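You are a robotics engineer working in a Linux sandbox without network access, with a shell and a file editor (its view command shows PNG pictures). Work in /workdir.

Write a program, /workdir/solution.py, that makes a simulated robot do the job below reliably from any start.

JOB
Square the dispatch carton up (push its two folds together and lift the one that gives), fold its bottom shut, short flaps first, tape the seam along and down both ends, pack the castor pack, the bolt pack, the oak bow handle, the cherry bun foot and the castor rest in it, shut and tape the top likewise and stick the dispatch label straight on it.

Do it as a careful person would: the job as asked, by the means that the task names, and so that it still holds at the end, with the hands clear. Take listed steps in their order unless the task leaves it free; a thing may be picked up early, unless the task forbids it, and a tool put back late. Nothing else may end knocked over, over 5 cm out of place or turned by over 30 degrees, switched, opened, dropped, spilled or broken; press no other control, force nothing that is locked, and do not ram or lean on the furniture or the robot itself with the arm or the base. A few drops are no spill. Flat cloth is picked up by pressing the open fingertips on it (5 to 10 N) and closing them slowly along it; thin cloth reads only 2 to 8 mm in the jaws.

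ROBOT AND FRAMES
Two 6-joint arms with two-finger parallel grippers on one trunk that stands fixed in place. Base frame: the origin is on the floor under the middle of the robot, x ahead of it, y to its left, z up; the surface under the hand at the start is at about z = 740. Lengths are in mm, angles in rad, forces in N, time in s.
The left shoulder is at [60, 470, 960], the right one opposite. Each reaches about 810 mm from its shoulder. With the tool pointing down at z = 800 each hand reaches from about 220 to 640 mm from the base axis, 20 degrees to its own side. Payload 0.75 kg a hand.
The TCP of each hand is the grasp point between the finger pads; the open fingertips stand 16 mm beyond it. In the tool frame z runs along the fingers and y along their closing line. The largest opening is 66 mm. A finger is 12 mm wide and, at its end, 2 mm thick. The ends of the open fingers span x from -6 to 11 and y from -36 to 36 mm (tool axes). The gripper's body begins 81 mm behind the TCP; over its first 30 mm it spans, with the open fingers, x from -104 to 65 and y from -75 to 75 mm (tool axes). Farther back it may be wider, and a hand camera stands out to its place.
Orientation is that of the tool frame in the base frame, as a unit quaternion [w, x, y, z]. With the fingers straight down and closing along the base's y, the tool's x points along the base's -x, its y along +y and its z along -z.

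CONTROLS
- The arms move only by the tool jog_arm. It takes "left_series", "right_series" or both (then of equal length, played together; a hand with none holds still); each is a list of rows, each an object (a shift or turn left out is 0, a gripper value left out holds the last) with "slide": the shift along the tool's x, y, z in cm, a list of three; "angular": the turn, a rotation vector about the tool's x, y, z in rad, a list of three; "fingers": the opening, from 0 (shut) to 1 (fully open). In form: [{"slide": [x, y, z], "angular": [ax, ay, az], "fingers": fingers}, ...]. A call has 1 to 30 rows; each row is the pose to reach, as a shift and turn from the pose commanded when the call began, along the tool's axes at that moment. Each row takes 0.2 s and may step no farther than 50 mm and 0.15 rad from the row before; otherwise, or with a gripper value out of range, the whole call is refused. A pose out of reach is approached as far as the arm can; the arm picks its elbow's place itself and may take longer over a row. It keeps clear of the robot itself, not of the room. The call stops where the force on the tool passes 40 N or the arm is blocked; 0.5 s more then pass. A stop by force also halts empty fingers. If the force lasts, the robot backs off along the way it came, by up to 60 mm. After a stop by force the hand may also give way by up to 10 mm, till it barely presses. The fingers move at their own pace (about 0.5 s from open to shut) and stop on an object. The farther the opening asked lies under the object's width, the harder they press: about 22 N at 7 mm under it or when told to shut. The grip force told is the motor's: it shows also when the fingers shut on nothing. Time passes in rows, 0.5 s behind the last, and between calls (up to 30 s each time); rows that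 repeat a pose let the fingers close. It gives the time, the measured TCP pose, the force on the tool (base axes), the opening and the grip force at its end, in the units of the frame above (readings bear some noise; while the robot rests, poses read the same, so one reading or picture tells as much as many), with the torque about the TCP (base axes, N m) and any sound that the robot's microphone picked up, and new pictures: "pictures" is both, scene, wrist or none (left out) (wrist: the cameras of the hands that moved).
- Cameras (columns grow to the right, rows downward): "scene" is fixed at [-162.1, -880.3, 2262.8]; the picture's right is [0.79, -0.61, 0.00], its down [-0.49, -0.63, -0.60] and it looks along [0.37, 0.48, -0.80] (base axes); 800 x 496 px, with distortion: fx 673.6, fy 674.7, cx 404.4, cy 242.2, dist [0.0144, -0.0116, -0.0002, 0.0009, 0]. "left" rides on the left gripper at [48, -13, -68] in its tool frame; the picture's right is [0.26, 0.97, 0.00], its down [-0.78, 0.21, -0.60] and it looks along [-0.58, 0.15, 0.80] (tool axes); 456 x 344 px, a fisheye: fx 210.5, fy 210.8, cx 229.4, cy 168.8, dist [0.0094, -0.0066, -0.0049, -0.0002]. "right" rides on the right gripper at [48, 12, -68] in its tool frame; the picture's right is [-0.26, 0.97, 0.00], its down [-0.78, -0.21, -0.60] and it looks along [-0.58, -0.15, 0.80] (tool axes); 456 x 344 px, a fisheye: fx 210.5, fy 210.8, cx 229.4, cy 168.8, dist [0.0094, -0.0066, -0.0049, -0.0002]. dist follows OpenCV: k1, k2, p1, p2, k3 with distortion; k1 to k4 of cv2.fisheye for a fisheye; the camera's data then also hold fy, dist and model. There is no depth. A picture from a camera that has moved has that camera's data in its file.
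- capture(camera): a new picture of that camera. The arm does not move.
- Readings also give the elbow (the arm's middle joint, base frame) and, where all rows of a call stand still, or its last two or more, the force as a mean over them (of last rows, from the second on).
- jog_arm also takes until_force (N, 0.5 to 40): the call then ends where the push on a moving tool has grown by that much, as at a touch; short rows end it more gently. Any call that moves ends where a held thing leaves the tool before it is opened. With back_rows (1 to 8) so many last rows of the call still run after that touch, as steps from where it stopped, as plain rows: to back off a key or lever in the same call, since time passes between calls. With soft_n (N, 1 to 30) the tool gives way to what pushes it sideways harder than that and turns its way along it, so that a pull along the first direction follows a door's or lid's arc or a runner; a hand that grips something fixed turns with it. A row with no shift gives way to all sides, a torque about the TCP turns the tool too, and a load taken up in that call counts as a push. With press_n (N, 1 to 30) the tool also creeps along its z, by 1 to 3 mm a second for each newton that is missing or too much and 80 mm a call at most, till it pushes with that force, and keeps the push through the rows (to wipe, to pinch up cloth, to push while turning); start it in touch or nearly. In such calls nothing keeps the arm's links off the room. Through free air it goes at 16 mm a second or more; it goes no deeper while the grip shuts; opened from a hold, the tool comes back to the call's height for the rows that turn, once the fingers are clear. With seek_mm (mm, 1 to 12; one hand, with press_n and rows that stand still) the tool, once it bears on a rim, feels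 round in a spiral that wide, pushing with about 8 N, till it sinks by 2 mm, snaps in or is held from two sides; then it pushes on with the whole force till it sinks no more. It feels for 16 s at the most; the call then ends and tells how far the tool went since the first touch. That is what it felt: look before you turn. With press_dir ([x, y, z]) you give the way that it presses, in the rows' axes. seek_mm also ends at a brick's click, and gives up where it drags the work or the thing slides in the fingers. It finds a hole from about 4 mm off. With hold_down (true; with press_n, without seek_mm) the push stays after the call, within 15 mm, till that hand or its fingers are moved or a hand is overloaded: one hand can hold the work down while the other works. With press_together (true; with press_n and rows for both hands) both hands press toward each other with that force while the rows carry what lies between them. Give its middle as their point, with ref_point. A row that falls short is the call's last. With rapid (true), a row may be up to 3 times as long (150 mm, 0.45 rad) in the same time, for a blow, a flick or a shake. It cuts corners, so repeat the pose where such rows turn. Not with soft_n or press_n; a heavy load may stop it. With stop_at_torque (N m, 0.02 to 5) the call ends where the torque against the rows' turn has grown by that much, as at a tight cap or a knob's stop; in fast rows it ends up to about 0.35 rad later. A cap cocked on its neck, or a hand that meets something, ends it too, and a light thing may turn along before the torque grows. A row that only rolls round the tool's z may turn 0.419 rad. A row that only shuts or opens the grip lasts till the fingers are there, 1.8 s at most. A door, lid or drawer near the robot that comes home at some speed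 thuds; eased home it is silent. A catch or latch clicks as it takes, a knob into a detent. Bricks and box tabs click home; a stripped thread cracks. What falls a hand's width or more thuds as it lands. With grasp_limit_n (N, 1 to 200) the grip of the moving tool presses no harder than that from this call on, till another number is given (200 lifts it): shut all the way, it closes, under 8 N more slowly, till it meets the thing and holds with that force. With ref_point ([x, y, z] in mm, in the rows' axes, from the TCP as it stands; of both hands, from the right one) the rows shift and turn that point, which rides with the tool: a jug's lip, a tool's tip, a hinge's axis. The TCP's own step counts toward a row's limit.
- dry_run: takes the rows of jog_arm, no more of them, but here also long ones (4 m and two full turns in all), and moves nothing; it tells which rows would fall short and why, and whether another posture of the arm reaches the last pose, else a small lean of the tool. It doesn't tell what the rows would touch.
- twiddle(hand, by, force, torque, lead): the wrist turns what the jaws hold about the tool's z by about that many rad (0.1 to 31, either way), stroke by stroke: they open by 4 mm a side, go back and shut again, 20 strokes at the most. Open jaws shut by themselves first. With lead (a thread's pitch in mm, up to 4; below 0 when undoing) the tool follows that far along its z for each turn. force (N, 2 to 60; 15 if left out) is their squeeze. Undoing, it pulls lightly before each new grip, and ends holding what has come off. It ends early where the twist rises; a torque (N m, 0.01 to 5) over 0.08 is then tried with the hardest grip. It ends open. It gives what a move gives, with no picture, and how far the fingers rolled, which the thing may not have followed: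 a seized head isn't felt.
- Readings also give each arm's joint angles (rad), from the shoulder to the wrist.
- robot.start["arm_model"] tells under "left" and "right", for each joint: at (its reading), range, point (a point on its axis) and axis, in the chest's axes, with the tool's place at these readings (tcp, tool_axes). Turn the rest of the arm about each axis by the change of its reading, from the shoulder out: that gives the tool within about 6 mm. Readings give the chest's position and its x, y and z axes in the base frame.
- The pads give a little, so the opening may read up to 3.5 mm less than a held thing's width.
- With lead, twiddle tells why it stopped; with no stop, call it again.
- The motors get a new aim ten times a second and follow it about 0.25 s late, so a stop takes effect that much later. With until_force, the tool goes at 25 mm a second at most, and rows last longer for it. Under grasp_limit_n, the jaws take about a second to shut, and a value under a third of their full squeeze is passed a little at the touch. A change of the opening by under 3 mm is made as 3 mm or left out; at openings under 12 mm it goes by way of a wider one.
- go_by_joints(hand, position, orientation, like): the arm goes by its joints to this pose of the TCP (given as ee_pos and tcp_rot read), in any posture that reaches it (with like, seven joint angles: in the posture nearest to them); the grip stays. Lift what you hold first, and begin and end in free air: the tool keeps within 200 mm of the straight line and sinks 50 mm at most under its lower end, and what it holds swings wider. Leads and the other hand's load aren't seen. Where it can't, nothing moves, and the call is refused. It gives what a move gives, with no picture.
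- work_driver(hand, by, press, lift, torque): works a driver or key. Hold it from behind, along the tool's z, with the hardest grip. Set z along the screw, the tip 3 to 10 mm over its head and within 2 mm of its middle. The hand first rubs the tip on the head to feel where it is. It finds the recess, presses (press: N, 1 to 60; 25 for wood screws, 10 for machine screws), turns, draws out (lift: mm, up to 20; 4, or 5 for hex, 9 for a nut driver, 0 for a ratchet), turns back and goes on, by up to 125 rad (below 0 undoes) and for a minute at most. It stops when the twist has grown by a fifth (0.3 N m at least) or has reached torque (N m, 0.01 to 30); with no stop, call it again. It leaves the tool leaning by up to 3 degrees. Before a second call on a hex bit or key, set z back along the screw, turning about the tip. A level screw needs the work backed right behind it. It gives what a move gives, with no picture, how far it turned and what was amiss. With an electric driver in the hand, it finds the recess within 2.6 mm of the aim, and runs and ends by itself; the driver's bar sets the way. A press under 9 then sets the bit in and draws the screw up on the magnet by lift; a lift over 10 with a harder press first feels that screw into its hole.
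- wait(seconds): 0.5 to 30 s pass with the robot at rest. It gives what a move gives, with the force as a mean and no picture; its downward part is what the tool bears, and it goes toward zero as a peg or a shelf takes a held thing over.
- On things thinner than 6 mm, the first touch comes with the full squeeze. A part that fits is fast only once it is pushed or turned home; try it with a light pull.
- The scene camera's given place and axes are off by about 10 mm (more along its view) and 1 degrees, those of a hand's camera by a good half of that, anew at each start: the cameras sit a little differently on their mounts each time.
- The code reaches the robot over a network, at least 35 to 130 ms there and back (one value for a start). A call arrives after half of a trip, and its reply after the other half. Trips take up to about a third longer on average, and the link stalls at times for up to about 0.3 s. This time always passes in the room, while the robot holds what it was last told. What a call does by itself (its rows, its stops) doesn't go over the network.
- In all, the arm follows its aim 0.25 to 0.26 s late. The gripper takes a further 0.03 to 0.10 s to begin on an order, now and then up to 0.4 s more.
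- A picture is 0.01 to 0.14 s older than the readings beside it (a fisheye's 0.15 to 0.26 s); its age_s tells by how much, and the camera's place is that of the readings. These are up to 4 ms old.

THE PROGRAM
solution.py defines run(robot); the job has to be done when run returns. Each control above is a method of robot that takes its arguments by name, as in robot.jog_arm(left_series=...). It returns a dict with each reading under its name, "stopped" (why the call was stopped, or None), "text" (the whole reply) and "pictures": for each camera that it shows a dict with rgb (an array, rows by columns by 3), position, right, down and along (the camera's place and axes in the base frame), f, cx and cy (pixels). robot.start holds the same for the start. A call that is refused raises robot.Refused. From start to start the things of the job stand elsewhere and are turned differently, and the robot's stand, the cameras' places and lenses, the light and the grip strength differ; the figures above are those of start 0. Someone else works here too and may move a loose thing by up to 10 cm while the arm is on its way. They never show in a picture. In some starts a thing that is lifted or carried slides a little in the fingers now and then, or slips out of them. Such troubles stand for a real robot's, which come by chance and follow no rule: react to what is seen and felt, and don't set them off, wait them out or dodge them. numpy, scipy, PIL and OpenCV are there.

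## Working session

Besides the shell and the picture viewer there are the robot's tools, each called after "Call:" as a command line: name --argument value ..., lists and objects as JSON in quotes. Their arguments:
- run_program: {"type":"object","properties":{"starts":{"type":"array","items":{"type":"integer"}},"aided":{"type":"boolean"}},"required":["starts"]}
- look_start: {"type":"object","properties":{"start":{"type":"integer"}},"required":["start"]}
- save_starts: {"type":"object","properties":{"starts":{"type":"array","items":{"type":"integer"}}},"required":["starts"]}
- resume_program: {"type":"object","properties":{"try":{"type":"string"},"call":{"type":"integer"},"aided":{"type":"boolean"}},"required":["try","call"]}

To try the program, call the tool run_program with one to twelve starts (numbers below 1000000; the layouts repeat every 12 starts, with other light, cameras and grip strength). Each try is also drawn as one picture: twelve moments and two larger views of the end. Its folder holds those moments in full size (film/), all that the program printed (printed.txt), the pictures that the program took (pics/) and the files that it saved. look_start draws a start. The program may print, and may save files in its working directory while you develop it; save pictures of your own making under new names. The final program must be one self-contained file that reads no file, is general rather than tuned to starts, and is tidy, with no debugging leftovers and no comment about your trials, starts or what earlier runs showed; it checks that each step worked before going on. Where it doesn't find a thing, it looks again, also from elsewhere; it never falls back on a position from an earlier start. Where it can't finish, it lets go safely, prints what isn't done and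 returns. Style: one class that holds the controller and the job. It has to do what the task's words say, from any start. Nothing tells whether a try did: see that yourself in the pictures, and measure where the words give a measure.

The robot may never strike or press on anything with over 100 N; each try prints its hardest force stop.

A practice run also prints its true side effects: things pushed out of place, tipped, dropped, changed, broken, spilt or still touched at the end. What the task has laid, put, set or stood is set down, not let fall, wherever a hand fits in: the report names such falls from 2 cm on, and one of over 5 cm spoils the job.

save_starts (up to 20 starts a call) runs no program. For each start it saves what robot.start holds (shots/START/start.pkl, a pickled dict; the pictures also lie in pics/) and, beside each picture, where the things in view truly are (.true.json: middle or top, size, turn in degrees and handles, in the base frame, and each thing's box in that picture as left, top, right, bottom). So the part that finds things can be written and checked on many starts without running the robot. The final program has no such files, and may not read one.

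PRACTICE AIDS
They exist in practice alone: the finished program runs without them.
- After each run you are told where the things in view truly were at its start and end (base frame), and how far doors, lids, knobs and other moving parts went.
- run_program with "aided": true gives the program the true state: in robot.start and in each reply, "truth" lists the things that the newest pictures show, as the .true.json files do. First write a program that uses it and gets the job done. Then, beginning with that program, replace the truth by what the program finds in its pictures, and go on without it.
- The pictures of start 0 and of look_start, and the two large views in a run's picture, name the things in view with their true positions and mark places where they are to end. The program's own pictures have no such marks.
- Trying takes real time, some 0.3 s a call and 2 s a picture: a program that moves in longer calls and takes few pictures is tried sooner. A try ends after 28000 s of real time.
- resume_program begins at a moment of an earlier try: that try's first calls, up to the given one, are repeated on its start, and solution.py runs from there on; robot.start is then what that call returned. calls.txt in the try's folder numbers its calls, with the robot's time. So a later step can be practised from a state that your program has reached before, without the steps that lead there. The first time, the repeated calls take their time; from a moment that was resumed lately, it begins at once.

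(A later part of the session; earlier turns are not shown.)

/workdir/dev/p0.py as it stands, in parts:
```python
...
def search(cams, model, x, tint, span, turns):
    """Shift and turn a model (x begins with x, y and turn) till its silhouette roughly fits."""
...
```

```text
truly, at the start (base frame, mm): castor pack middle [709.0, 243.0, 757.0], turned -111.0 degrees; dispatch carton inside top [445.0, 40.0, 828.0], turned -90.0 degrees; bolt pack middle [554.0, 308.0, 755.0], turned 55.0 degrees; oak bow handle middle [440.0, 267.0, 755.0], turned -149.0 degrees; cherry bun foot middle [407.0, 397.0, 759.0], turned -148.0 degrees; castor rest middle [327.0, 278.0, 749.0], turned -41.0 degrees; dispatch label middle [575.0, -490.0, 815.0], turned -90.0 degrees; dispatch carton back bottom flap middle [396.0, -130.0, 752.0], turned to 0.0 degrees (shut 90.0, open 0.0); dispatch carton front bottom flap middle [396.0, 40.0, 742.0], turned to 0.0 degrees (shut 90.0, open 0.0); dispatch carton left bottom flap middle [400.0, 75.0, 749.0], turned to 0.0 degrees (shut 90.0, open 0.0); dispatch carton right bottom flap middle [400.0, -165.0, 745.0], turned to -0.0 degrees (shut 90.0, open 0.0); dispatch carton back wall middle [490.0, -130.0, 752.0], turned to 178.0 degrees (shut 90.0, open 0.0); dispatch carton left wall middle [490.0, 75.0, 749.0], turned to 2.0 degrees (shut 90.0, open 0.0); dispatch carton right wall middle [490.0, -165.0, 745.0], turned to 2.0 degrees (shut 90.0, open 0.0); dispatch carton back top flap middle [584.0, -130.0, 752.0], turned to 0.0 degrees (shut 90.0, open 0.0); dispatch carton left top flap middle [580.0, 75.0, 749.0], turned to 0.0 degrees (shut 90.0, open 0.0)
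truly, at the end (base frame, mm): dispatch carton middle [485.0, -10.0, 792.0], turned -45.0 degrees; dispatch label middle [393.0, -97.0, 845.0], turned 45.0 degrees; dispatch carton back top flap middle [395.0, -105.0, 843.0], turned to 90.2 degrees (shut 90.0, open 0.0); dispatch carton front top flap middle [454.0, -40.0, 843.0], turned to 90.2 degrees (shut 90.0, open 0.0); dispatch carton left top flap middle [369.0, -16.0, 839.0], turned to 89.9 degrees (shut 90.0, open 0.0); dispatch carton right top flap middle [480.0, -129.0, 839.0], turned to 89.9 degrees (shut 90.0, open 0.0); dispatch carton back wall middle [364.0, -135.0, 792.0], turned to 91.2 degrees (shut 90.0, open 0.0); dispatch carton left wall middle [338.0, 13.0, 792.0], turned to 88.8 degrees (shut 90.0, open 0.0); dispatch carton right wall middle [511.0, -159.0, 792.0], turned to 88.8 degrees (shut 90.0, open 0.0); red tape gun middle [500.0, -353.0, 769.0], turned 0.0 degrees; label feeder middle [602.0, -490.0, 777.0], turned -90.0 degrees
truly, parts that move: dispatch carton back bottom flap turns from 90 (shut) to 0 (open) degrees: 0 at the start, 0 to 90.3 on the way, 90 at the end; dispatch carton front bottom flap turns from 90 (shut) to 0 (open) degrees: 0 at the start, -0.3 to 90.3 on the way, 90 at the end; dispatch carton left bottom flap turns from 90 (shut) to 0 (open) degrees: 0 at the start, 0 to 147.3 on the way, 89.7 at the end; dispatch carton right bottom flap turns from 90 (shut) to 0 (open) degrees: -0 at the start, -0 to 147.1 on the way, 89.7 at the end; dispatch carton back wall turns from 90 (shut) to 0 (open) degrees: 178 at the start, 45 to 178 on the way, 91.2 at the end; dispatch carton left wall turns from 90 (shut) to 0 (open) degrees: 2 at the start, 2 to 135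 on the way, 88.8 at the end; dispatch carton right wall turns from 90 (shut) to 0 (open) degrees: 2 at the start, 2 to 135 on the way, 88.8 at the end; dispatch carton back top flap turns from 90 (shut) to 0 (open) degrees: 0 at the start, -1.7 to 90.3 on the way, 90.2 at the end
The carton is packed, taped and labelled.

start 55: the program ran to its end; ended at 750 s after 395 calls; force stops 0; side effects: none; picture: runs/092_start55/film.png
truly, at the start (base frame, mm): dispatch carton middle [386.0, 64.0, 742.0], turned -89.0 degrees; castor pack middle [464.0, 357.0, 757.0], turned 163.0 degrees; dispatch carton inside top [342.0, 64.0, 828.0], turned -89.0 degrees; bolt pack middle [363.0, 249.0, 755.0], turned 115.0 degrees; oak bow handle middle [298.0, 413.0, 755.0], turned -171.0 degrees; cherry bun foot middle [489.0, 244.0, 759.0], turned -170.0 degrees; castor rest middle [571.0, 243.0, 749.0], turned 67.0 degrees; dispatch label middle [606.0, -395.0, 815.0], turned -95.0 degrees; dispatch carton back wall middle [389.0, -105.0, 752.0], turned to 178.0 degrees (shut 90.0, open 0.0); dispatch carton back bottom flap middle [295.0, -107.0, 752.0], turned to 0.0 degrees (shut 90.0, open 0.0); dispatch carton front bottom flap middle [292.0, 63.0, 742.0], turned to 0.0 degrees (shut 90.0, open 0.0); dispatch carton left wall middle [386.0, 100.0, 749.0], turned to 2.0 degrees (shut 90.0, open 0.0); dispatch carton left bottom flap middle [296.0, 98.0, 749.0], turned to 0.0 degrees (shut 90.0, open 0.0); dispatch carton back top flap middle [482.0, -104.0, 752.0], turned to 0.0 degrees (shut 90.0, open 0.0); dispatch carton front top flap middle [480.0, 66.0, 742.0], turned to 0.0 degrees (shut 90.0, open 0.0); dispatch carton left top flap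 middle [476.0, 101.0, 749.0], turned to 0.0 degrees (shut 90.0, open 0.0)
truly, at the end (base frame, mm): dispatch carton middle [479.0, -14.0, 792.0], turned -46.0 degrees; dispatch label middle [388.0, -110.0, 846.0], turned 45.0 degrees; dispatch carton back top flap middle [388.0, -108.0, 843.0], turned to 90.2 degrees (shut 90.0, open 0.0); dispatch carton left top flap middle [363.0, -19.0, 839.0], turned to 89.9 degrees (shut 90.0, open 0.0); dispatch carton front top flap middle [448.0, -45.0, 843.0], turned to 90.2 degrees (shut 90.0, open 0.0); dispatch carton right top flap middle [472.0, -133.0, 839.0], turned to 89.9 degrees (shut 90.0, open 0.0); dispatch carton back wall middle [357.0, -138.0, 792.0], turned to 91.3 degrees (shut 90.0, open 0.0); dispatch carton left wall middle [333.0, 11.0, 792.0], turned to 88.7 degrees (shut 90.0, open 0.0); dispatch carton right wall middle [502.0, -164.0, 792.0], turned to 88.7 degrees (shut 90.0, open 0.0); red tape gun middle [392.0, -311.0, 769.0], turned -8.0 degrees; label feeder middle [632.0, -397.0, 777.0], turned -95.0 degrees; leaflet middle [766.0, -96.0, 873.0], turned -89.0 degrees
truly, parts that move: dispatch carton back wall turns from 90 (shut) to 0 (open) degrees: 178 at the start, 45 to 178 on the way, 91.3 at the end; dispatch carton back bottom flap turns from 90 (shut) to 0 (open) degrees: 0 at the start, -1.5 to 90.3 on the way, 90 at the end; dispatch carton front bottom flap turns from 90 (shut) to 0 (open) degrees: 0 at the start, -1.5 to 90.3 on the way, 90 at the end; dispatch carton left wall turns from 90 (shut) to 0 (open) degrees: 2 at the start, 2 to 135 on the way, 88.7 at the end; dispatch carton left bottom flap turns from 90 (shut) to 0 (open) degrees: 0 at the start, 0 to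 148.2 on the way, 89.7 at the end; dispatch carton back top flap turns from 90 (shut) to 0 (open) degrees: 0 at the start, -1.5 to 90.3 on the way, 90.2 at the end; dispatch carton front top flap turns from 90 (shut) to 0 (open) degrees: 0 at the start, -0.5 to 90.3 on the way, 90.2 at the end; dispatch carton left top flap turns from 90 (shut) to 0 (open) degrees: 0 at the start, 0 to 147.1 on the way, 89.9 at the end
The carton is packed, taped and labelled.

start 56: the program ran to its end; ended at 766 s after 400 calls; force stops 0; side effects: none; picture: runs/092_start56/film.png
truly, at the start (base frame, mm): dispatch carton middle [440.0, 41.0, 742.0], turned -77.0 degrees; castor pack middle [655.0, 288.0, 757.0], turned 87.0 degrees; dispatch carton inside top [396.0, 31.0, 828.0], turned -77.0 degrees; bolt pack middle [538.0, 231.0, 755.0], turned -165.0 degrees; oak bow handle middle [416.0, 266.0, 755.0], turned 16.0 degrees; cherry bun foot middle [507.0, 446.0, 759.0], turned 22.0 degrees; castor rest middle [401.0, 347.0, 749.0], turned -48.0 degrees; dispatch label middle [547.0, -513.0, 815.0], turned -88.0 degrees; dispatch carton left bottom flap middle [344.0, 55.0, 749.0], turned to 0.0 degrees (shut 90.0, open 0.0); dispatch carton left wall middle [432.0, 75.0, 749.0], turned to 2.0 degrees (shut 90.0, open 0.0); dispatch carton front bottom flap middle [348.0, 20.0, 742.0], turned to 0.0 degrees (shut 90.0, open 0.0); dispatch carton left top flap middle [520.0, 96.0, 749.0], turned to 0.0 degrees (shut 90.0, open 0.0); dispatch carton back bottom flap middle [387.0, -146.0, 752.0], turned to 0.0 degrees (shut 90.0, open 0.0); dispatch carton right bottom flap middle [398.0, -179.0, 745.0], turned to -0.0 degrees (shut 90.0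, open 0.0); dispatch carton front top flap middle [531.0, 62.0, 742.0], turned to 0.0 degrees (shut 90.0, open 0.0); dispatch carton back wall middle [478.0, -124.0, 752.0], turned to 178.0 degrees (shut 90.0, open 0.0)
truly, at the end (base frame, mm): dispatch carton middle [474.0, -13.0, 792.0], turned -46.0 degrees; dispatch label middle [379.0, -104.0, 845.0], turned 44.0 degrees; dispatch carton back top flap middle [379.0, -103.0, 843.0], turned to 90.2 degrees (shut 90.0, open 0.0); dispatch carton left top flap middle [356.0, -17.0, 839.0], turned to 89.9 degrees (shut 90.0, open 0.0); dispatch carton front top flap middle [442.0, -43.0, 843.0], turned to 90.2 degrees (shut 90.0, open 0.0); dispatch carton right top flap middle [465.0, -130.0, 839.0], turned to 89.9 degrees (shut 90.0, open 0.0); dispatch carton back wall middle [348.0, -133.0, 792.0], turned to 90.0 degrees (shut 90.0, open 0.0); dispatch carton left wall middle [326.0, 15.0, 792.0], turned to 90.0 degrees (shut 90.0, open 0.0); dispatch carton right wall middle [495.0, -161.0, 792.0], turned to 90.0 degrees (shut 90.0, open 0.0); red tape gun middle [553.0, -340.0, 769.0], turned -2.0 degrees; label feeder middle [573.0, -512.0, 777.0], turned -88.0 degrees
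truly, parts that move: dispatch carton left bottom flap turns from 90 (shut) to 0 (open) degrees: 0 at the start, 0 to 147.5 on the way, 89.7 at the end; dispatch carton left wall turns from 90 (shut) to 0 (open) degrees: 2 at the start, 2 to 135 on the way, 90 at the end; dispatch carton front bottom flap turns from 90 (shut) to 0 (open) degrees: 0 at the start, 0 to 90.3 on the way, 90 at the end; dispatch carton left top flap turns from 90 (shut) to 0 (open) degrees: 0 at the start, 0 to 147 on the way, 89.9 at the end; dispatch carton back bottom flap turns from 90 (shut) to 0 (open) degrees: 0 at the start, 0 to 90.3 on the way, 90 at the end; dispatch carton right bottom flap turns from 90 (shut) to 0 (open) degrees: -0 at the start, -0.7 to 147.2 on the way, 89.7 at the end; dispatch carton front top flap turns from 90 (shut) to 0 (open) degrees: 0 at the start, 0 to 90.3 on the way, 90.2 at the end; dispatch carton back wall turns from 90 (shut) to 0 (open) degrees: 178 at the start, 45 to 178 on the way, 90 at the end
The carton is packed, taped and labelled.

start 57: the program ran to its end; ended at 781 s after 399 calls; force stops 0; side effects: none; picture: runs/092_start57/film.png
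truly, at the start (base frame, mm): castor pack middle [703.0, 250.0, 757.0], turned 24.0 degrees; dispatch carton inside top [444.0, 72.0, 828.0], turned -92.0 degrees; bolt pack middle [426.0, 306.0, 755.0], turned 176.0 degrees; oak bow handle middle [503.0, 432.0, 755.0], turned -30.0 degrees; cherry bun foot middle [686.0, 160.0, 759.0], turned 110.0 degrees; castor rest middle [582.0, 293.0, 749.0], turned 8.0 degrees; dispatch label middle [739.0, -459.0, 815.0], turned -74.0 degrees; dispatch carton back bottom flap middle [389.0, -96.0, 752.0], turned to 0.0 degrees (shut 90.0, open 0.0); dispatch carton right bottom flap middle [392.0, -132.0, 745.0], turned to -0.0 degrees (shut 90.0, open 0.0); dispatch carton back wall middle [483.0, -99.0, 752.0], turned to 178.0 degrees (shut 90.0, open 0.0); dispatch carton right wall middle [482.0, -134.0, 745.0], turned to 2.0 degrees (shut 90.0, open 0.0); dispatch carton front bottom flap middle [395.0, 74.0, 742.0], turned to 0.0 degrees (shut 90.0, open 0.0); dispatch carton left bottom flap middle [400.0, 108.0, 749.0], turned to 0.0 degrees (shut 90.0, open 0.0); dispatch carton back top flap middle [577.0, -102.0, 752.0], turned to 0.0 degrees (shut 90.0, open 0.0); dispatch carton left wall middle [489.0, 106.0, 749.0], turned to 2.0 degrees (shut 90.0, open 0.0); dispatch carton right top flap middle [572.0, -137.0, 745.0], turned to -0.0 degrees (shut 90.0, open 0.0)
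truly, at the end (base frame, mm): dispatch carton middle [483.0, -21.0, 792.0], turned -45.0 degrees; dispatch label middle [396.0, -117.0, 845.0], turned 46.0 degrees; dispatch carton back top flap middle [395.0, -118.0, 843.0], turned to 90.2 degrees (shut 90.0, open 0.0); dispatch carton left top flap middle [369.0, -29.0, 839.0], turned to 90.0 degrees (shut 90.0, open 0.0); dispatch carton front top flap middle [453.0, -52.0, 843.0], turned to 90.2 degrees (shut 90.0, open 0.0); dispatch carton right top flap middle [479.0, -141.0, 839.0], turned to 90.0 degrees (shut 90.0, open 0.0); dispatch carton back wall middle [365.0, -149.0, 792.0], turned to 91.9 degrees (shut 90.0, open 0.0); dispatch carton left wall middle [337.0, 0.0, 792.0], turned to 88.1 degrees (shut 90.0, open 0.0); dispatch carton right wall middle [511.0, -171.0, 792.0], turned to 88.1 degrees (shut 90.0, open 0.0); red tape gun middle [663.0, -289.0, 769.0], turned 0.0 degrees
truly, parts that move: dispatch carton back bottom flap turns from 90 (shut) to 0 (open) degrees: 0 at the start, 0 to 90.3 on the way, 90 at the end; dispatch carton right bottom flap turns from 90 (shut) to 0 (open) degrees: -0 at the start, -0 to 147.2 on the way, 89.8 at the end; dispatch carton back wall turns from 90 (shut) to 0 (open) degrees: 178 at the start, 45 to 178 on the way, 91.9 at the end; dispatch carton right wall turns from 90 (shut) to 0 (open) degrees: 2 at the start, 2 to 135 on the way, 88.1 at the end; dispatch carton front bottom flap turns from 90 (shut) to 0 (open) degrees: 0 at the start, 0 to 90.3 on the way, 90 at the end; dispatch carton left bottom flap turns from 90 (shut) to 0 (open) degrees: 0 at the start, 0 to 147.8 on the way, 89.8 at the end; dispatch carton back top flap turns from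 90 (shut) to 0 (open) degrees: 0 at the start, -1.7 to 90.3 on the way, 90.2 at the end; dispatch carton left wall turns from 90 (shut) to 0 (open) degrees: 2 at the start, 2 to 135 on the way, 88.1 at the end
The carton is packed, taped and labelled.

start 58: the program ran to its end; ended at 753 s after 387 calls; force stops 0; side effects: none; picture: runs/092_start58/film.png
truly, at the start (base frame, mm): castor pack middle [640.0, 226.0, 757.0], turned 125.0 degrees; dispatch carton inside top [395.0, 40.0, 828.0], turned -90.0 degrees; bolt pack middle [482.0, 369.0, 755.0], turned -172.0 degrees; oak bow handle middle [429.0, 223.0, 755.0], turned -171.0 degrees; cherry bun foot middle [325.0, 225.0, 759.0], turned -90.0 degrees; castor rest middle [356.0, 353.0, 749.0], turned -173.0 degrees; dispatch label middle [525.0, -490.0, 815.0], turned -90.0 degrees; dispatch carton back bottom flap middle [346.0, -130.0, 752.0], turned to 0.0 degrees (shut 90.0, open 0.0); dispatch carton front bottom flap middle [346.0, 40.0, 742.0], turned to 0.0 degrees (shut 90.0, open 0.0); dispatch carton left bottom flap middle [350.0, 75.0, 749.0], turned to 0.0 degrees (shut 90.0, open 0.0); dispatch carton right bottom flap middle [350.0, -165.0, 745.0], turned to -0.0 degrees (shut 90.0, open 0.0); dispatch carton back wall middle [440.0, -130.0, 752.0], turned to 178.0 degrees (shut 90.0, open 0.0); dispatch carton left wall middle [440.0, 75.0, 749.0], turned to 2.0 degrees (shut 90.0, open 0.0); dispatch carton right wall middle [440.0, -165.0, 745.0], turned to 2.0 degrees (shut 90.0, open 0.0); dispatch carton back top flap middle [534.0, -130.0, 752.0], turned to 0.0 degrees (shut 90.0, open 0.0); dispatch carton front top flap middle [534.0, 40.0, 742.0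], turned to 0.0 degrees (shut 90.0, open 0.0)
truly, at the end (base frame, mm): dispatch label middle [381.0, -114.0, 845.0], turned 45.0 degrees; dispatch carton back top flap middle [383.0, -114.0, 843.0], turned to 90.2 degrees (shut 90.0, open 0.0); dispatch carton left top flap middle [359.0, -27.0, 839.0], turned to 89.9 degrees (shut 90.0, open 0.0); dispatch carton front top flap middle [445.0, -52.0, 843.0], turned to 90.1 degrees (shut 90.0, open 0.0); dispatch carton right top flap middle [469.0, -139.0, 839.0], turned to 89.9 degrees (shut 90.0, open 0.0); dispatch carton back wall middle [352.0, -144.0, 792.0], turned to 90.1 degrees (shut 90.0, open 0.0); dispatch carton left wall middle [328.0, 4.0, 792.0], turned to 89.9 degrees (shut 90.0, open 0.0); dispatch carton right wall middle [500.0, -170.0, 792.0], turned to 89.9 degrees (shut 90.0, open 0.0); red tape gun middle [450.0, -352.0, 769.0], turned -4.0 degrees; label feeder middle [551.0, -490.0, 777.0], turned -90.0 degrees; leaflet middle [799.0, -50.0, 873.0], turned -90.0 degrees
truly, parts that move: dispatch carton back bottom flap turns from 90 (shut) to 0 (open) degrees: 0 at the start, -0.6 to 90.3 on the way, 90 at the end; dispatch carton front bottom flap turns from 90 (shut) to 0 (open) degrees: 0 at the start, -0.6 to 90.3 on the way, 90 at the end; dispatch carton left bottom flap turns from 90 (shut) to 0 (open) degrees: 0 at the start, 0 to 147.6 on the way, 89.8 at the end; dispatch carton right bottom flap turns from 90 (shut) to 0 (open) degrees: -0 at the start, -0 to 147.5 on the way, 89.8 at the end; dispatch carton back wall turns from 90 (shut) to 0 (open) degrees: 178 at the start, 45 to 178 on the way, 90.1 at the end; dispatch carton left wall turns from 90 (shut) to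 0 (open) degrees: 2 at the start, 2 to 135 on the way, 89.9 at the end; dispatch carton right wall turns from 90 (shut) to 0 (open) degrees: 2 at the start, 2 to 135 on the way, 89.9 at the end; dispatch carton back top flap turns from 90 (shut) to 0 (open) degrees: 0 at the start, -1 to 90.3 on the way, 90.2 at the end
The carton is packed, taped and labelled.

start 59: the program ran to its end; ended at 769 s after 391 calls; force stops 0; side effects: none; picture: runs/092_start59/film.png
truly, at the start (base frame, mm): dispatch carton middle [474.0, 9.0, 742.0], turned -102.0 degrees; castor pack middle [684.0, 342.0, 757.0], turned -152.0 degrees; dispatch carton inside top [430.0, 19.0, 828.0], turned -102.0 degrees; bolt pack middle [466.0, 283.0, 755.0], turned -44.0 degrees; oak bow handle middle [673.0, 146.0, 755.0], turned -48.0 degrees; cherry bun foot middle [538.0, 418.0, 759.0], turned 165.0 degrees; castor rest middle [366.0, 281.0, 749.0], turned -48.0 degrees; dispatch label middle [444.0, -547.0, 815.0], turned -63.0 degrees; dispatch carton back bottom flap middle [347.0, -138.0, 752.0], turned to 0.0 degrees (shut 90.0, open 0.0); dispatch carton front bottom flap middle [382.0, 29.0, 742.0], turned to 0.0 degrees (shut 90.0, open 0.0); dispatch carton left bottom flap middle [393.0, 62.0, 749.0], turned to 0.0 degrees (shut 90.0, open 0.0); dispatch carton back wall middle [439.0, -157.0, 752.0], turned to 178.0 degrees (shut 90.0, open 0.0); dispatch carton left wall middle [481.0, 44.0, 749.0], turned to 2.0 degrees (shut 90.0, open 0.0); dispatch carton back top flap middle [531.0, -176.0, 752.0], turned to 0.0 degrees (shut 90.0, open 0.0); dispatch carton left top flap middle [569.0, 25.0, 749.0], turned to 0.0 degrees (shut 90.0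, open 0.0); dispatch carton front top flap middle [566.0, -10.0, 742.0], turned to 0.0 degrees (shut 90.0, open 0.0)
truly, at the end (base frame, mm): dispatch carton middle [485.0, -21.0, 792.0], turned -44.0 degrees; dispatch label middle [389.0, -113.0, 845.0], turned 45.0 degrees; dispatch carton back top flap middle [394.0, -115.0, 843.0], turned to 90.2 degrees (shut 90.0, open 0.0); dispatch carton left top flap middle [368.0, -28.0, 839.0], turned to 89.9 degrees (shut 90.0, open 0.0); dispatch carton front top flap middle [455.0, -52.0, 843.0], turned to 90.2 degrees (shut 90.0, open 0.0); dispatch carton right top flap middle [480.0, -138.0, 839.0], turned to 89.9 degrees (shut 90.0, open 0.0); dispatch carton back wall middle [364.0, -145.0, 792.0], turned to 90.3 degrees (shut 90.0, open 0.0); dispatch carton left wall middle [337.0, 2.0, 792.0], turned to 89.7 degrees (shut 90.0, open 0.0); dispatch carton right wall middle [511.0, -169.0, 792.0], turned to 89.7 degrees (shut 90.0, open 0.0); red tape gun middle [555.0, -329.0, 769.0], turned -9.0 degrees; label feeder middle [467.0, -536.0, 777.0], turned -63.0 degrees
truly, parts that move: dispatch carton back bottom flap turns from 90 (shut) to 0 (open) degrees: 0 at the start, -0.9 to 90.3 on the way, 90 at the end; dispatch carton front bottom flap turns from 90 (shut) to 0 (open) degrees: 0 at the start, -0.9 to 90.3 on the way, 90 at the end; dispatch carton left bottom flap turns from 90 (shut) to 0 (open) degrees: 0 at the start, 0 to 147.5 on the way, 89.7 at the end; dispatch carton back wall turns from 90 (shut) to 0 (open) degrees: 178 at the start, 45 to 178 on the way, 90.3 at the end; dispatch carton left wall turns from 90 (shut) to 0 (open) degrees: 2 at the start, 2 to 135 on the way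, 89.7 at the end; dispatch carton back top flap turns from 90 (shut) to 0 (open) degrees: 0 at the start, -1.5 to 90.3 on the way, 90.2 at the end; dispatch carton left top flap turns from 90 (shut) to 0 (open) degrees: 0 at the start, 0 to 147.1 on the way, 89.9 at the end; dispatch carton front top flap turns from 90 (shut) to 0 (open) degrees: 0 at the start, 0 to 90.3 on the way, 90.2 at the end
The carton is packed, taped and labelled.
```

```bash
cd /workdir; for s in 50 51 54; do echo == $s; grep -n -E '!!|>>|glow|MOVED|Trace' runs/092_start$s/log.txt | cut -c1-190; done; grep -h 'castor rest pc' runs/092_start*/log.txt | cut -c1-170
```

```text
== 50
13:  MOVED 46 carton [469.0, -79.0, 742.0] [462.0, -94.0, 742.0]
40:  >> 121 heard: rip
44:  >> 124 heard: rip, rip
47:  >> 128 heard: rip
50:  >> 130 heard: rip, rip
56:  >> 135 heard: rip
63:  >> 141 heard: snap
73:   glow [34. 21. 33. 32. 31. 32. 32. 32. 32. 33. 29. -2. -1.  1. 35. 33. 34.]
74:  !! bare
91:  >> 184 heard: rip, rip
94:  >> 188 heard: rip, rip
97:  >> 190 heard: rip, rip
103:  >> 195 heard: rip
110:  >> 201 heard: snap
120:   glow [34. 34. 33. 32. 32. 31. 31. 32. 33. 29. 23. -1.  1.  0. 35. 34. 34.]
121:  !! bare
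138:  >> 244 heard: rip, rip
141:  >> 248 heard: rip
144:  >> 250 heard: rip, rip
150:  >> 255 heard: rip
157:  >> 261 heard: snap
166:   glow [35. 33. 33. 32. 31. 31. 31. 32. 33. 31. 27. -2. -2. -5. 34. 34. 34.]
167:  !! bare
177:  !! the castor pack was not gripped properly
226:  >> 454 heard: rip, snap, rip
228:  >> 455 heard: snap, rip
231:  >> 457 heard: rip
235:  >> 460 heard: rip, rip
238:  >> 464 heard: rip, rip
241:  >> 466 heard: rip, rip
247:  >> 471 heard: rip
254:  >> 477 heard: snap
264:   glow [38. 37. 38. 39. 40. 41. 41. 42. 42. 38. 35. 27. 27. 27. 33. 31. 31.]
== 51
36:  >> 118 heard: rip
38:  >> 119 heard: rip
41:  >> 121 heard: rip
45:  >> 124 heard: rip, rip
48:  >> 128 heard: rip, rip
51:  >> 130 heard: rip, rip
57:  >> 135 heard: rip
60:  >> 137 heard: snap
69:   glow [30. 30. 30. 30. 29. 28. 28. 29. 30. 29. 26. 33. 32. 31. 34. 34. 34.]
78:  !! a finger came down on the castor pack
101:  !! the castor rest is not where it was
127:  >> 343 heard: thud | stopped in row 10 (right hand): the held thing left the tool; the commanded pose is now the measured one
128:  !! lay_tape a move ended early: stopped in row 10 (right hand): the held thing left the tool; the commanded pose is now the measured one
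129:  MOVED 344 red tape gun [476.0, -360.0, 976.0] [598.0, -153.0, 818.0]
136:  !! lay_tape the tape gun was not found
142:  !! lay_tape the tape gun was not found
148:  !! lay_tape the tape gun was not found
149:Traceback run:1861 g:2012 seal:1809 insist:765 lay_tape:1790 return_gun:1803 take_gun:1321 find_gun:1304 find_thing:1301 Trouble('the tape gun was not found')
== 54
38:  >> 119 heard: rip
44:  >> 124 heard: snap, rip, rip
47:  >> 128 heard: rip, rip
50:  >> 130 heard: rip, rip
56:  >> 135 heard: rip
63:  >> 141 heard: snap
72:   glow [34. 34. 34. 32. 33. 33. 34. 33. 34. 31. 29. -0. -0. -2. 35. 19.  1.]
73:  !! bare
85:  >> 179 heard: rip
88:  >> 181 heard: rip
92:  >> 184 heard: rip, rip
95:  >> 188 heard: rip, rip
98:  >> 190 heard: rip, rip
110:  >> 201 heard: snap
120:   glow [34. 35. 35. 33. 34. 34. 34. 34. 35. 35. 34. 35. 33. 32. 34. 20.  3.]
121:  !! bare
133:  >> 239 heard: rip, rip
139:  >> 244 heard: rip, rip
142:  >> 248 heard: rip, rip
145:  >> 250 heard: rip, rip
151:  >> 255 heard: rip
155:  >> 258 heard: snap
165:   glow [34. 34. 34. 33. 32. 34. 33. 33. 35. 35. 34. 35. 34. 33. 33. 34. 33.]
222:  >> 441 heard: rip
224:  >> 442 heard: snap, rip
227:  >> 444 heard: rip
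231:  >> 447 heard: rip, rip
234:  >> 451 heard: rip
237:  >> 453 heard: rip, rip
243:  >> 458 heard: rip
250:  >> 464 heard: snap
260:   glow [37. 37. 38. 37. 37. 36. 34. 32. 35. 35. 32. 24. 26. 23. 33. 33. 31.]
259 castor rest pc [2, -60, 24] y-3 t0 | pb [-7, -13, 21] y-3 t3 | ho [4, 40, 15] y3 t90 | fc [3, -12, 54] y25 t3 | rc [65, 4, 17] y61 t0
264 castor rest pc [2, -63, 24] y0 t0 | pb [-5, -16, 21] y0 t3 | ho [1, 34, 15] y5 t90 | fc [2, -13, 54] y-70 t3 | rc [64, 0, 17] y70 t0
394 castor rest pc [3, -60, 24] y-4 t0 | pb [-2, -13, 22] y-4 t0 | ho [-4, 35, 15] y2 t90 | fc [0, -9, 56] y-11 t0 | rc [63, -2, 17] y-29 t0
286 castor rest pc [5, -60, 24] y-3 t0 | pb [-12, -12, 21] y-4 t3 | ho [0, 44, 15] y7 t90 | fc [2, -9, 54] y8 t3 | rc [66, 5, 17] y47 t0
255 castor rest pc [1, -63, 24] y0 t0 | pb [-11, -14, 21] y-4 t3 | ho [-1, 34, 15] y2 t90 | fc [1, -15, 54] y14 t3 | rc [58, -4, 17] y64 t0
256 castor rest pc [1, -62, 24] y0 t0 | pb [-6, -14, 21] y-3 t3 | ho [1, 38, 15] y5 t90 | fc [0, -11, 54] y-66 t3 | rc [61, 3, 17] y-50 t0
381 castor rest pc [-3, -60, 24] y-4 t0 | pb [-4, -13, 21] y-4 t3 | ho [3, 38, 15] y4 t90 | fc [7, -11, 54] y-45 t3 | rc [64, 3, 17] y2 t0
255 castor rest pc [-1, -61, 24] y-2 t0 | pb [-9, -14, 21] y-2 t3 | ho [3, 41, 15] y4 t90 | fc [2, -11, 54] y-88 t3 | rc [70, 3, 17] y27 t0
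260 castor rest pc [0, -62, 24] y-1 t0 | pb [-11, -12, 21] y-4 t3 | ho [-8, 36, 15] y3 t90 | fc [1, -12, 54] y23 t3 | rc [59, 0, 17] y-33 t0
269 castor rest pc [0, -61, 24] y-3 t0 | pb [-5, -14, 21] y-3 t3 | ho [2, 37, 15] y3 t90 | fc [2, -10, 54] y-47 t3 | rc [67, 2, 17] y-51 t0
256 castor rest pc [3, -62, 24] y0 t0 | pb [-5, -16, 21] y-2 t3 | ho [0, 34, 15] y2 t90 | fc [2, -10, 54] y-50 t3 | rc [59, -1, 24] y15 t22
261 castor rest pc [-3, -61, 24] y-2 t0 | pb [-10, -14, 21] y-2 t3 | ho [-1, 45, 15] y4 t90 | fc [-2, -10, 54] y10 t3 | rc [64, 5, 17] y-7 t0
```

```bash
cd /workdir && sed -n 26,50p runs/092_start50/log.txt | cut -c1-170; echo; sed -n 80,93p runs/092_start50/log.txt | cut -c1-170; echo; sed -n 30,46p runs/092_start54/log.txt | cut -c1-170; echo; sed -n 30,43p runs/092_start51/log.txt | cut -c1-170
```

```text
[99] fold_long_flaps t=199.4 C[355, -146, 876] y-45 t90 a=88.8 babo=53 fbo=51 lbo=88 rbo=88 
   find tape gun [ 520.  -350.4   -6.5] 0.9852941176470589
   near [0.1 1.6 0.1] 1.0
   near [0.2 0.1 0.1] 0.946969696969697
   in hand [-2.1 13.4 52.8  2.4] 0.89 [-314.7  101.2  -67.9]
109 measured g56 tw-0.8 true [-324.  111.  -67.] model [-315.  101.  -68.] F [-0.8 -0.5 -5.4]
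   fit 111 [410.4 -86.2 136.5   0. ] q0.93 err [-6.6 -0.7  1.5]
   astride 6
   in hand [-2.6 13.6 51.9  2. ] 0.85 [-184.9   -4.    -4.8]
116 measured g55 tw-1.1 true [-175.   -0.    1.] model [-185.   -4.   -5.] F [ 4.4  4.5 -4.7]
117 (-160, -56, -35) g55 tw-0.8 true [-150.    3.  -54.] model [-159.   -1.  -59.] F [-2.9 -3.9 -4.8]
118 (-135, -52, -35, (8, 1)) g59 tw10.0 true [-136.    9.  -67.] model [-120.   -6.  -48.] F [-7.7 -3.6 -5. ]
   in hand [ 2.6  9.  64.1 14.5] 0.66 [-147.2   25.5  -17.4]
120 measured g59 tw11.2 true [-135.    6.  -14.] model [-113.   26.    4.] F [-3.3  0.4 -6.1]
  >> 121 heard: rip
121 (-134, 12, -15, (3, 3)) g56 tw-0.2 true [-105.  -34.   24.] model [-114.   -7.   21.] F [-2.3 -4.3 -3.8]
   in hand [ 2.7 13.6 55.2  2. ] 0.86 [-112.3  -25.9   16.5]
123 measured g56 tw-0.5 true [-103.  -29.   19.] model [-112.  -26.   17.] F [-2.5 -3.9 -4. ]
  >> 124 heard: rip, rip
   in hand [ 3.2 13.  55.7  1.6] 0.85 [-56.9  -0.1  12.5]
125 measured g56 tw-0.8 true [-47.  -4.  12.] model [-58.  -0.  13.] F [-1.3 -2.3  8.2]
  >> 128 heard: rip
   in hand [ 3.5 12.6 56.1  2.5] 0.83 [22.1 -0.6 12.7]
129 measured g56 tw0.3 true [33. -1. 12.] model [24. -1. 12.] F [-1.7  2.7  7.2]
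  >> 130 heard: rip, rip

   fit 171 [411.3 -88.5 136.2  -0. ] q0.94 err [-5.2 -1.5  0.2]
   astride 6
   in hand [-2.1 15.3 52.5  2.1] 0.90 [-188.7  -16.9   -2.7]
176 measured g55 tw-1.5 true [-176.  -12.    4.] model [-189.  -17.   -3.] F [ 3.8  4.2 -5.3]
177 (-160, -56, -35) g55 tw-0.8 true [-149.    6.  -47.] model [-160.   -0.  -52.] F [ 0.1  0.1 -3. ]
178 (-135, -52, -35, (8, 1)) g56 tw8.1 true [-135.    5.  -61.] model [-125.   -3.  -47.] F [-9.7 -3.9 -4.7]
   in hand [ 2.4  9.9 63.  13.7] 0.79 [-149.8   20.1  -16.7]
180 measured g59 tw10.6 true [-136.    8.  -13.] model [-118.   20.    3.] F [-4.9  0.2 -6.3]
181 (-134, 12, -15, (3, 3)) g57 tw-0.6 true [-103.  -24.   25.] model [-115.   -5.   20.] F [-2.1 -4.1 -3.9]
   in hand [ 2.3 14.7 55.8  2.1] 0.84 [-111.1  -20.6   16.8]
183 measured g56 tw-0.2 true [-101.  -21.   20.] model [-111.  -21.   17.] F [-2.1 -3.3 -3.7]
  >> 184 heard: rip, rip
   in hand [ 3.3 13.7 57.2  1.4] 0.84 [-54.1   3.8  12.2]
185 measured g57 tw0.0 true [-45.  -0.  12.] model [-56.   4.  12.] F [-1.5 -1.3  6.1]

   in hand [-0.5 11.5 52.   0.8] 0.96 [-315.1  112.1  -71.4]
109 measured g54 tw-0.9 true [-319.  119.  -70.] model [-315.  112.  -71.] F [-0.4 -0.4 -5.7]
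   fit 111 [415.9 -88.6 136.5   0.1] q0.90 err [-8.6  1.9  1.5]
   astride 4
   in hand [-0.3 12.2 52.3  0.5] 0.89 [-183.9    1.1   -5.7]
116 measured g54 tw-0.6 true [-178.    9.   -5.] model [-184.    1.   -6.] F [ 3.5  3.2 -5.5]
117 (-160, -56, -35) g53 tw-1.0 true [-153.    3.  -55.] model [-161.   -2.  -59.] F [-4.1 -4.2 -4.4]
118 (-135, -52, -35, (8, 1)) g55 tw7.5 true [-134.    6.  -65.] model [-121.   -6.  -49.] F [-6.8 -2.9 -4.9]
  >> 119 heard: rip
   in hand [ 6.3  2.5 68.2 12.6] 0.70 [-147.5   32.1  -17.3]
120 measured g57 tw10.0 true [-135.    4.  -14.] model [-114.   32.    4.] F [-3.5 -0.2 -5.9]
121 (-134, 12, -15, (3, 3)) g56 tw-0.7 true [-110.  -32.   27.] model [-116.   -5.   20.] F [-2.7 -3.1 -4.1]
   in hand [ 5.8  9.9 59.   0.1] 0.94 [-110.4  -25.5   20.5]
123 measured g57 tw-0.6 true [-105.  -28.   24.] model [-112.  -26.   20.] F [-0.7 -3.4 -3.4]
  >> 124 heard: snap, rip, rip
   in hand [ 5.7  9.8 59.8  0.8] 0.88 [-59.    3.4  10.8]
125 measured g58 tw-0.1 true [-52.  -2.  13.] model [-58.   3.  11.] F [-0.3 -2.2  7. ]

109 measured g53 tw-0.5 true [-329.  144.  -70.] model [-328.  136.  -74.] F [-0.1 -0.9 -5.8]
   fit 111 [411.8 -84.6 137.6   0.4] q0.98 err [-1.2 -0.1  0.6]
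   astride 7
   in hand [ 0.1  6.2 52.5  0.8] 0.88 [-182.1   -0.8   -3.2]
116 measured g51 tw-0.3 true [-176.   -7.    4.] model [-182.   -1.   -3.] F [ 3.9  4.1 -5.2]
117 (-160, -56, -35) g52 tw-0.6 true [-153.   -3.  -50.] model [-160.    0.  -58.] F [-4.1 -3.6 -4.7]
  >> 118 heard: rip
118 (-135, -52, -35, (8, 1)) g51 tw7.0 true [-135.  -11.  -60.] model [-125.   -4.  -50.] F [-9.6 -3.2 -4.1]
  >> 119 heard: rip
   in hand [ 2.4  5.3 52.1  9.2] 0.93 [-143.8   -8.9  -15.6]
120 measured g52 tw7.9 true [-135.  -12.   -9.] model [-121.   -9.   -1.] F [-5.4  0.6 -4.7]
  >> 121 heard: rip
121 (-134, 12, -15, (3, 3)) g50 tw-0.3 true [-106.  -14.   25.] model [-115.   -7.   20.] F [-4.1 -4.8 -3.2]
   in hand [ 3.9  6.  52.1  0.8] 0.93 [-112.4   -2.1   15.5]
```

```bash
cd /workdir && cat > /tmp/tp.py <<'E'
import re,glob,sys
for f in sorted(sum([glob.glob(f'/workdir/runs/{r}_start*/log.txt') for r in sys.argv[1:]],[])):
    L=open(f).read().split('\n')
    for i,l in enumerate(L):
        if '(-135, -52, -35, (8, 1))' in l:
            hand=[k for k in L[:i] if 'in hand' in k][-1]; rip1='rip' in L[i-1]; rip2='rip' in L[i+1]
            m=[k for k in L[i:] if 'measured' in k][0]; g=next((k for k in L[i:] if 'glow' in k),'[]')
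            gl=re.findall(r'-?\d+|nan',g)
            print(f.split('/')[-2][-2:],re.search(r'\[.*?\]',hand).group(0).ljust(22),int(rip1),int(rip2),re.search(r'g\d.*?\]',l).group(0).replace('true ',''),l[l.index('F ['):],'|',re.search(r'g\d.*?\]',m).group(0).replace('true ',''),'|',*gl[11:])
E
python3 /tmp/tp.py 088 092 | sed 's/  */ /g'
```

```text
40 [-2.6 11.8 52.4 0.8] 0 1 g55 tw3.7 [-135. 6. -55.] F [-9.3 -2.8 -4.3] | g55 tw7.5 [-134. 1. -11.] | 22 20 22 36 35 36
40 [-2.8 11.6 52.7 0.8] 1 1 g55 tw2.9 [-134. 8. -57.] F [-9.4 -2.1 -4.6] | g55 tw6.4 [-136. 0. -11.] | 29 28 28 36 34 34
41 [15.7 -4.6 44. -1.3] 0 1 g44 tw2.7 [-135. -2. -57.] F [-7.6 -0.9 -4. ] | g43 tw4.8 [-134. -11. -7.] | 30 28 30 31 30 31
41 [-2.1 3.3 57.4 1.4] 1 1 g57 tw4.4 [-133. -1. -53.] F [-9.7 -2.9 -4.5] | g57 tw6.9 [-134. -6. -7.] | 27 26 28 31 32 30
42 [-2. 9.8 55.1 1.3] 0 1 g55 tw3.1 [-135. 3. -54.] F [-7.6 -0.2 -4.4] | g57 tw6.8 [-135. 4. -8.] | 29 30 28 37 36 35
43 [ 0.3 5.8 55.9 0.1] 0 1 g54 tw4.4 [-133. -11. -59.] F [-8.7 -1.9 -4. ] | g54 tw7.6 [-135. -15. -10.] | 25 23 25 36 32 33
43 [-1. 5.6 55.2 0.7] 1 1 g55 tw6.6 [-133. -3. -61.] F [-8.8 -3. -5.2] | g55 tw8.2 [-134. -7. -11.] | 34 26 27 36 31 32
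44 [ 3. -12.7 63.1 1.7] 1 1 g64 tw4.0 [-134. 1. -51.] F [-8.7 -1.5 -4. ] | g65 tw6.9 [-134. 2. -7.] | 28 28 26 33 31 32
45 [-1.5 7.3 56. 1.1] 0 1 g58 tw5.5 [-135. 4. -60.] F [-9.4 -2.5 -4.5] | g58 tw7.4 [-134. 3. -9.] | 33 30 29 33 32 33
45 [-1.1 9.7 55.5 1.2] 1 1 g57 tw5.5 [-134. 1. -61.] F [-9.1 -3.5 -5.3] | g58 tw8.2 [-135. 1. -15.] | 30 29 28 34 33 32
46 [-1.2 4.6 56.1 0.9] 1 1 g56 tw3.5 [-133. -1. -53.] F [-9.5 -2.8 -4.7] | g55 tw6.9 [-133. -6. -6.] | 33 31 32 35 32 34
46 [-1.2 5.9 56.3 0.5] 1 1 g56 tw3.0 [-135. -1. -55.] F [-9.7 -1.9 -5.5] | g54 tw6.6 [-135. -11. -11.] | 28 29 28 34 35 34
47 [-0.2 11.5 53.9 0.5] 0 1 g56 tw2.4 [-134. -2. -52.] F [-9.4 -1.6 -4.9] | g56 tw5.5 [-134. -5. -8.] | 30 23 21 33 33 32
47 [ 0.4 9.5 54.7 0.3] 1 1 g56 tw3.8 [-134. -1. -59.] F [-9.7 -1.9 -4.3] | g56 tw5.9 [-134. -4. -11.] | 23 26 22 33 30 32
48 [ 1.7 9.4 53.1 1. ] 1 1 g54 tw7.6 [-136. 2. -60.] F [-9.2 -3. -4.1] | g55 tw9.5 [-135. -0. -10.] | 30 26 28 33 32 35
48 [ 1.2 9.2 52.9 1.2] 1 1 g54 tw6.8 [-135. 3. -60.] F [-7.4 -1.6 -4.6] | g54 tw8.3 [-135. -2. -11.] | 27 28 26 39 36 35
49 [-0.3 4.2 56.4 0.9] 1 1 g54 tw3.2 [-134. -6. -50.] F [-8.5 -2.6 -4.1] | g55 tw6.3 [-134. -8. -4.] | 32 31 29 34 35 35
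49 [-1.9 4.1 58.5 0.7] 1 1 g56 tw5.8 [-134. -7. -57.] F [-9.3 -3.5 -5.5] | g56 tw7.3 [-135. -11. -9.] | 27 26 27 34 33 34
50 [-2.6 13.6 51.9 2. ] 0 0 g59 tw10.0 [-136. 9. -67.] F [-7.7 -3.6 -5. ] | g59 tw11.2 [-135. 6. -14.] | -2 -1 1 35 33 34
50 [-2.1 15.3 52.5 2.1] 0 0 g56 tw8.1 [-135. 5. -61.] F [-9.7 -3.9 -4.7] | g59 tw10.6 [-136. 8. -13.] | -1 1 0 35 34 34
50 [-1.5 14.1 52.4 2.1] 0 0 g59 tw10.4 [-136. 11. -67.] F [-5.6 -2.3 -5.6] | g59 tw11.9 [-136. 10. -17.] | -2 -2 -5 34 34 34
50 [-0. 9.6 56.8 1.9] 1 1 g55 tw7.1 [-133. -13. -63.] F [-7.9 -2.8 -5.1] | g55 tw9.1 [-134. -15. -14.] | 27 27 27 33 31 31
51 [ 0.1 6.2 52.5 0.8] 1 1 g51 tw7.0 [-135. -11. -60.] F [-9.6 -3.2 -4.1] | g52 tw7.9 [-135. -12. -9.] | 33 32 31 34 34 34
52 [ 0.8 5.4 54.7 0.1] 0 1 g55 tw3.7 [-135. 2. -55.] F [-9.3 -4. -3.1] | g55 tw6.4 [-134. -3. -9.] | 19 21 17 37 36 36
52 [ 2.8 7. 54.3 0.3] 1 1 g55 tw3.8 [-134. 4. -59.] F [-8.9 -3.1 -4.4] | g55 tw7.7 [-135. -1. -15.] | 28 23 28 37 35 36
53 [-2.6 2.5 58.8 1.4] 1 1 g56 tw6.7 [-134. -11. -57.] F [-9.7 -1.8 -4.6] | g56 tw7.4 [-135. -11. -9.] | 29 29 30 36 36 36
53 [-2.5 2.5 58.9 1. ] 1 1 g56 tw3.3 [-134. -9. -51.] F [-8.4 -3. -4.5] | g56 tw6.9 [-134. -13. -7.] | 30 28 28 37 34 35
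54 [-0.3 12.2 52.3 0.5] 0 1 g55 tw7.5 [-134. 6. -65.] F [-6.8 -2.9 -4.9] | g57 tw10.0 [-135. 4. -14.] | -0 -0 -2 35 19 1
54 [-0.2 12. 51.1 0.3] 0 1 g53 tw8.5 [-135. -0. -65.] F [-7.9 -3.9 -4.4] | g54 tw10.1 [-134. 0. -13.] | 35 33 32 34 20 3
54 [-1.5 12.7 51.6 0.4] 0 1 g53 tw8.9 [-137. 3. -68.] F [-8.9 -3.2 -5. ] | g54 tw9.5 [-137. 1. -16.] | 35 34 33 33 34 33
54 [-0.2 11.7 53.1 0.5] 1 1 g53 tw6.5 [-134. -3. -66.] F [-7.6 -2.4 -4.1] | g53 tw9.1 [-135. -7. -16.] | 24 26 23 33 33 31
55 [-0.8 5.2 54.8 0.1] 1 1 g54 tw1.8 [-133. -3. -51.] F [-7.7 -0.3 -4.8] | g54 tw5.5 [-135. -7. -6.] | 30 27 27 38 32 33
55 [-1.4 4.6 54.6 0.6] 1 1 g55 tw2.1 [-133. -1. -49.] F [-8.3 -1.2 -5.1] | g54 tw6.6 [-135. -3. -7.] | 32 27 27 35 34 34
56 [-0.2 6.5 57. 1.7] 1 1 g56 tw2.2 [-133. -2. -50.] F [-8. -0.2 -4.1] | g56 tw5.2 [-134. -6. -4.] | 30 26 28 35 35 34
56 [-0.8 8.6 54.2 1.8] 1 1 g55 tw3.6 [-134. 1. -55.] F [-8.2 -1.1 -4.8] | g56 tw5.6 [-134. -1. -8.] | 29 27 32 34 31 32
57 [-1.1 8.9 54.4 0.9] 0 1 g55 tw6.8 [-136. -1. -63.] F [-7.2 -1.7 -5. ] | g56 tw8.2 [-134. -3. -15.] | 34 34 32 33 35 34
57 [ 1.8 8.8 51.9 0.6] 1 1 g52 tw4.9 [-133. -2. -61.] F [-8.6 -2.6 -4.2] | g53 tw6.9 [-133. -5. -12.] | 30 30 31 35 32 33
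58 [-0.2 6.5 55.6 0.9] 1 1 g56 tw3.8 [-135. -5. -52.] F [-8.6 -1.7 -5. ] | g55 tw6.7 [-133. -7. -6.] | 25 28 31 34 34 34
58 [-1. 7.3 54.7 0.6] 1 1 g55 tw2.7 [-133. 0. -52.] F [-9.6 -3.2 -4.4] | g55 tw6.5 [-134. -6. -9.] | 28 23 24 34 32 32
59 [-1.6 10.3 55.1 1. ] 0 1 g56 tw3.7 [-133. 1. -56.] F [-7.2 -1.4 -5.8] | g57 tw8.0 [-136. -2. -12.] | 35 33 31 34 34 32
59 [-1.4 11.4 54.7 1.1] 1 1 g57 tw3.6 [-134. 4. -54.] F [-9.8 -3.3 -4.1] | g57 tw6.8 [-134. 0. -11.] | 28 26 29 33 32 32
```

```bash
cd /workdir && ls runs/092_start50/views | tr '\n' ' ' | cut -c1-900
```

```text
004_l.pkl 005_r.pkl 007_l.pkl 008_r.pkl 010_l.pkl 011_r.pkl 013_l.pkl 014_r.pkl 016_l.pkl 017_r.pkl 019_l.pkl 020_r.pkl 022_l.pkl 023_r.pkl 025_r.pkl 027_l.pkl 028_r.pkl 048_l.pkl 049_r.pkl 059_l.pkl 060_r.pkl 066_l.pkl 067_r.pkl 077_l.pkl 078_r.pkl 098_l.pkl 099_r.pkl 101_r.pkl 103_r.pkl 105_r.pkl 109_r.pkl 111_l.pkl 116_r.pkl 120_r.pkl 123_r.pkl 125_r.pkl 129_r.pkl 131_r.pkl 134_r.pkl 146_r.pkl 153_l.pkl 154_r.pkl 156_l.pkl 157_r.pkl 159_l.pkl 161_r.pkl 163_r.pkl 165_r.pkl 169_r.pkl 171_l.pkl 176_r.pkl 180_r.pkl 183_r.pkl 185_r.pkl 189_r.pkl 191_r.pkl 194_r.pkl 206_r.pkl 213_l.pkl 214_r.pkl 216_l.pkl 217_r.pkl 219_l.pkl 221_r.pkl 223_r.pkl 225_r.pkl 229_r.pkl 231_l.pkl 236_r.pkl 240_r.pkl 243_r.pkl 245_r.pkl 249_r.pkl 251_r.pkl 254_r.pkl 266_r.pkl 273_l.pkl 274_r.pkl 276_l.pkl 277_r.pkl 279_l.pkl 287_l.pkl 288_r.pkl 298_l.pkl 299_r.pkl 308_l.pkl 309_r.pkl 311_l.pkl 313_l.pkl 315_l.pkl 
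```

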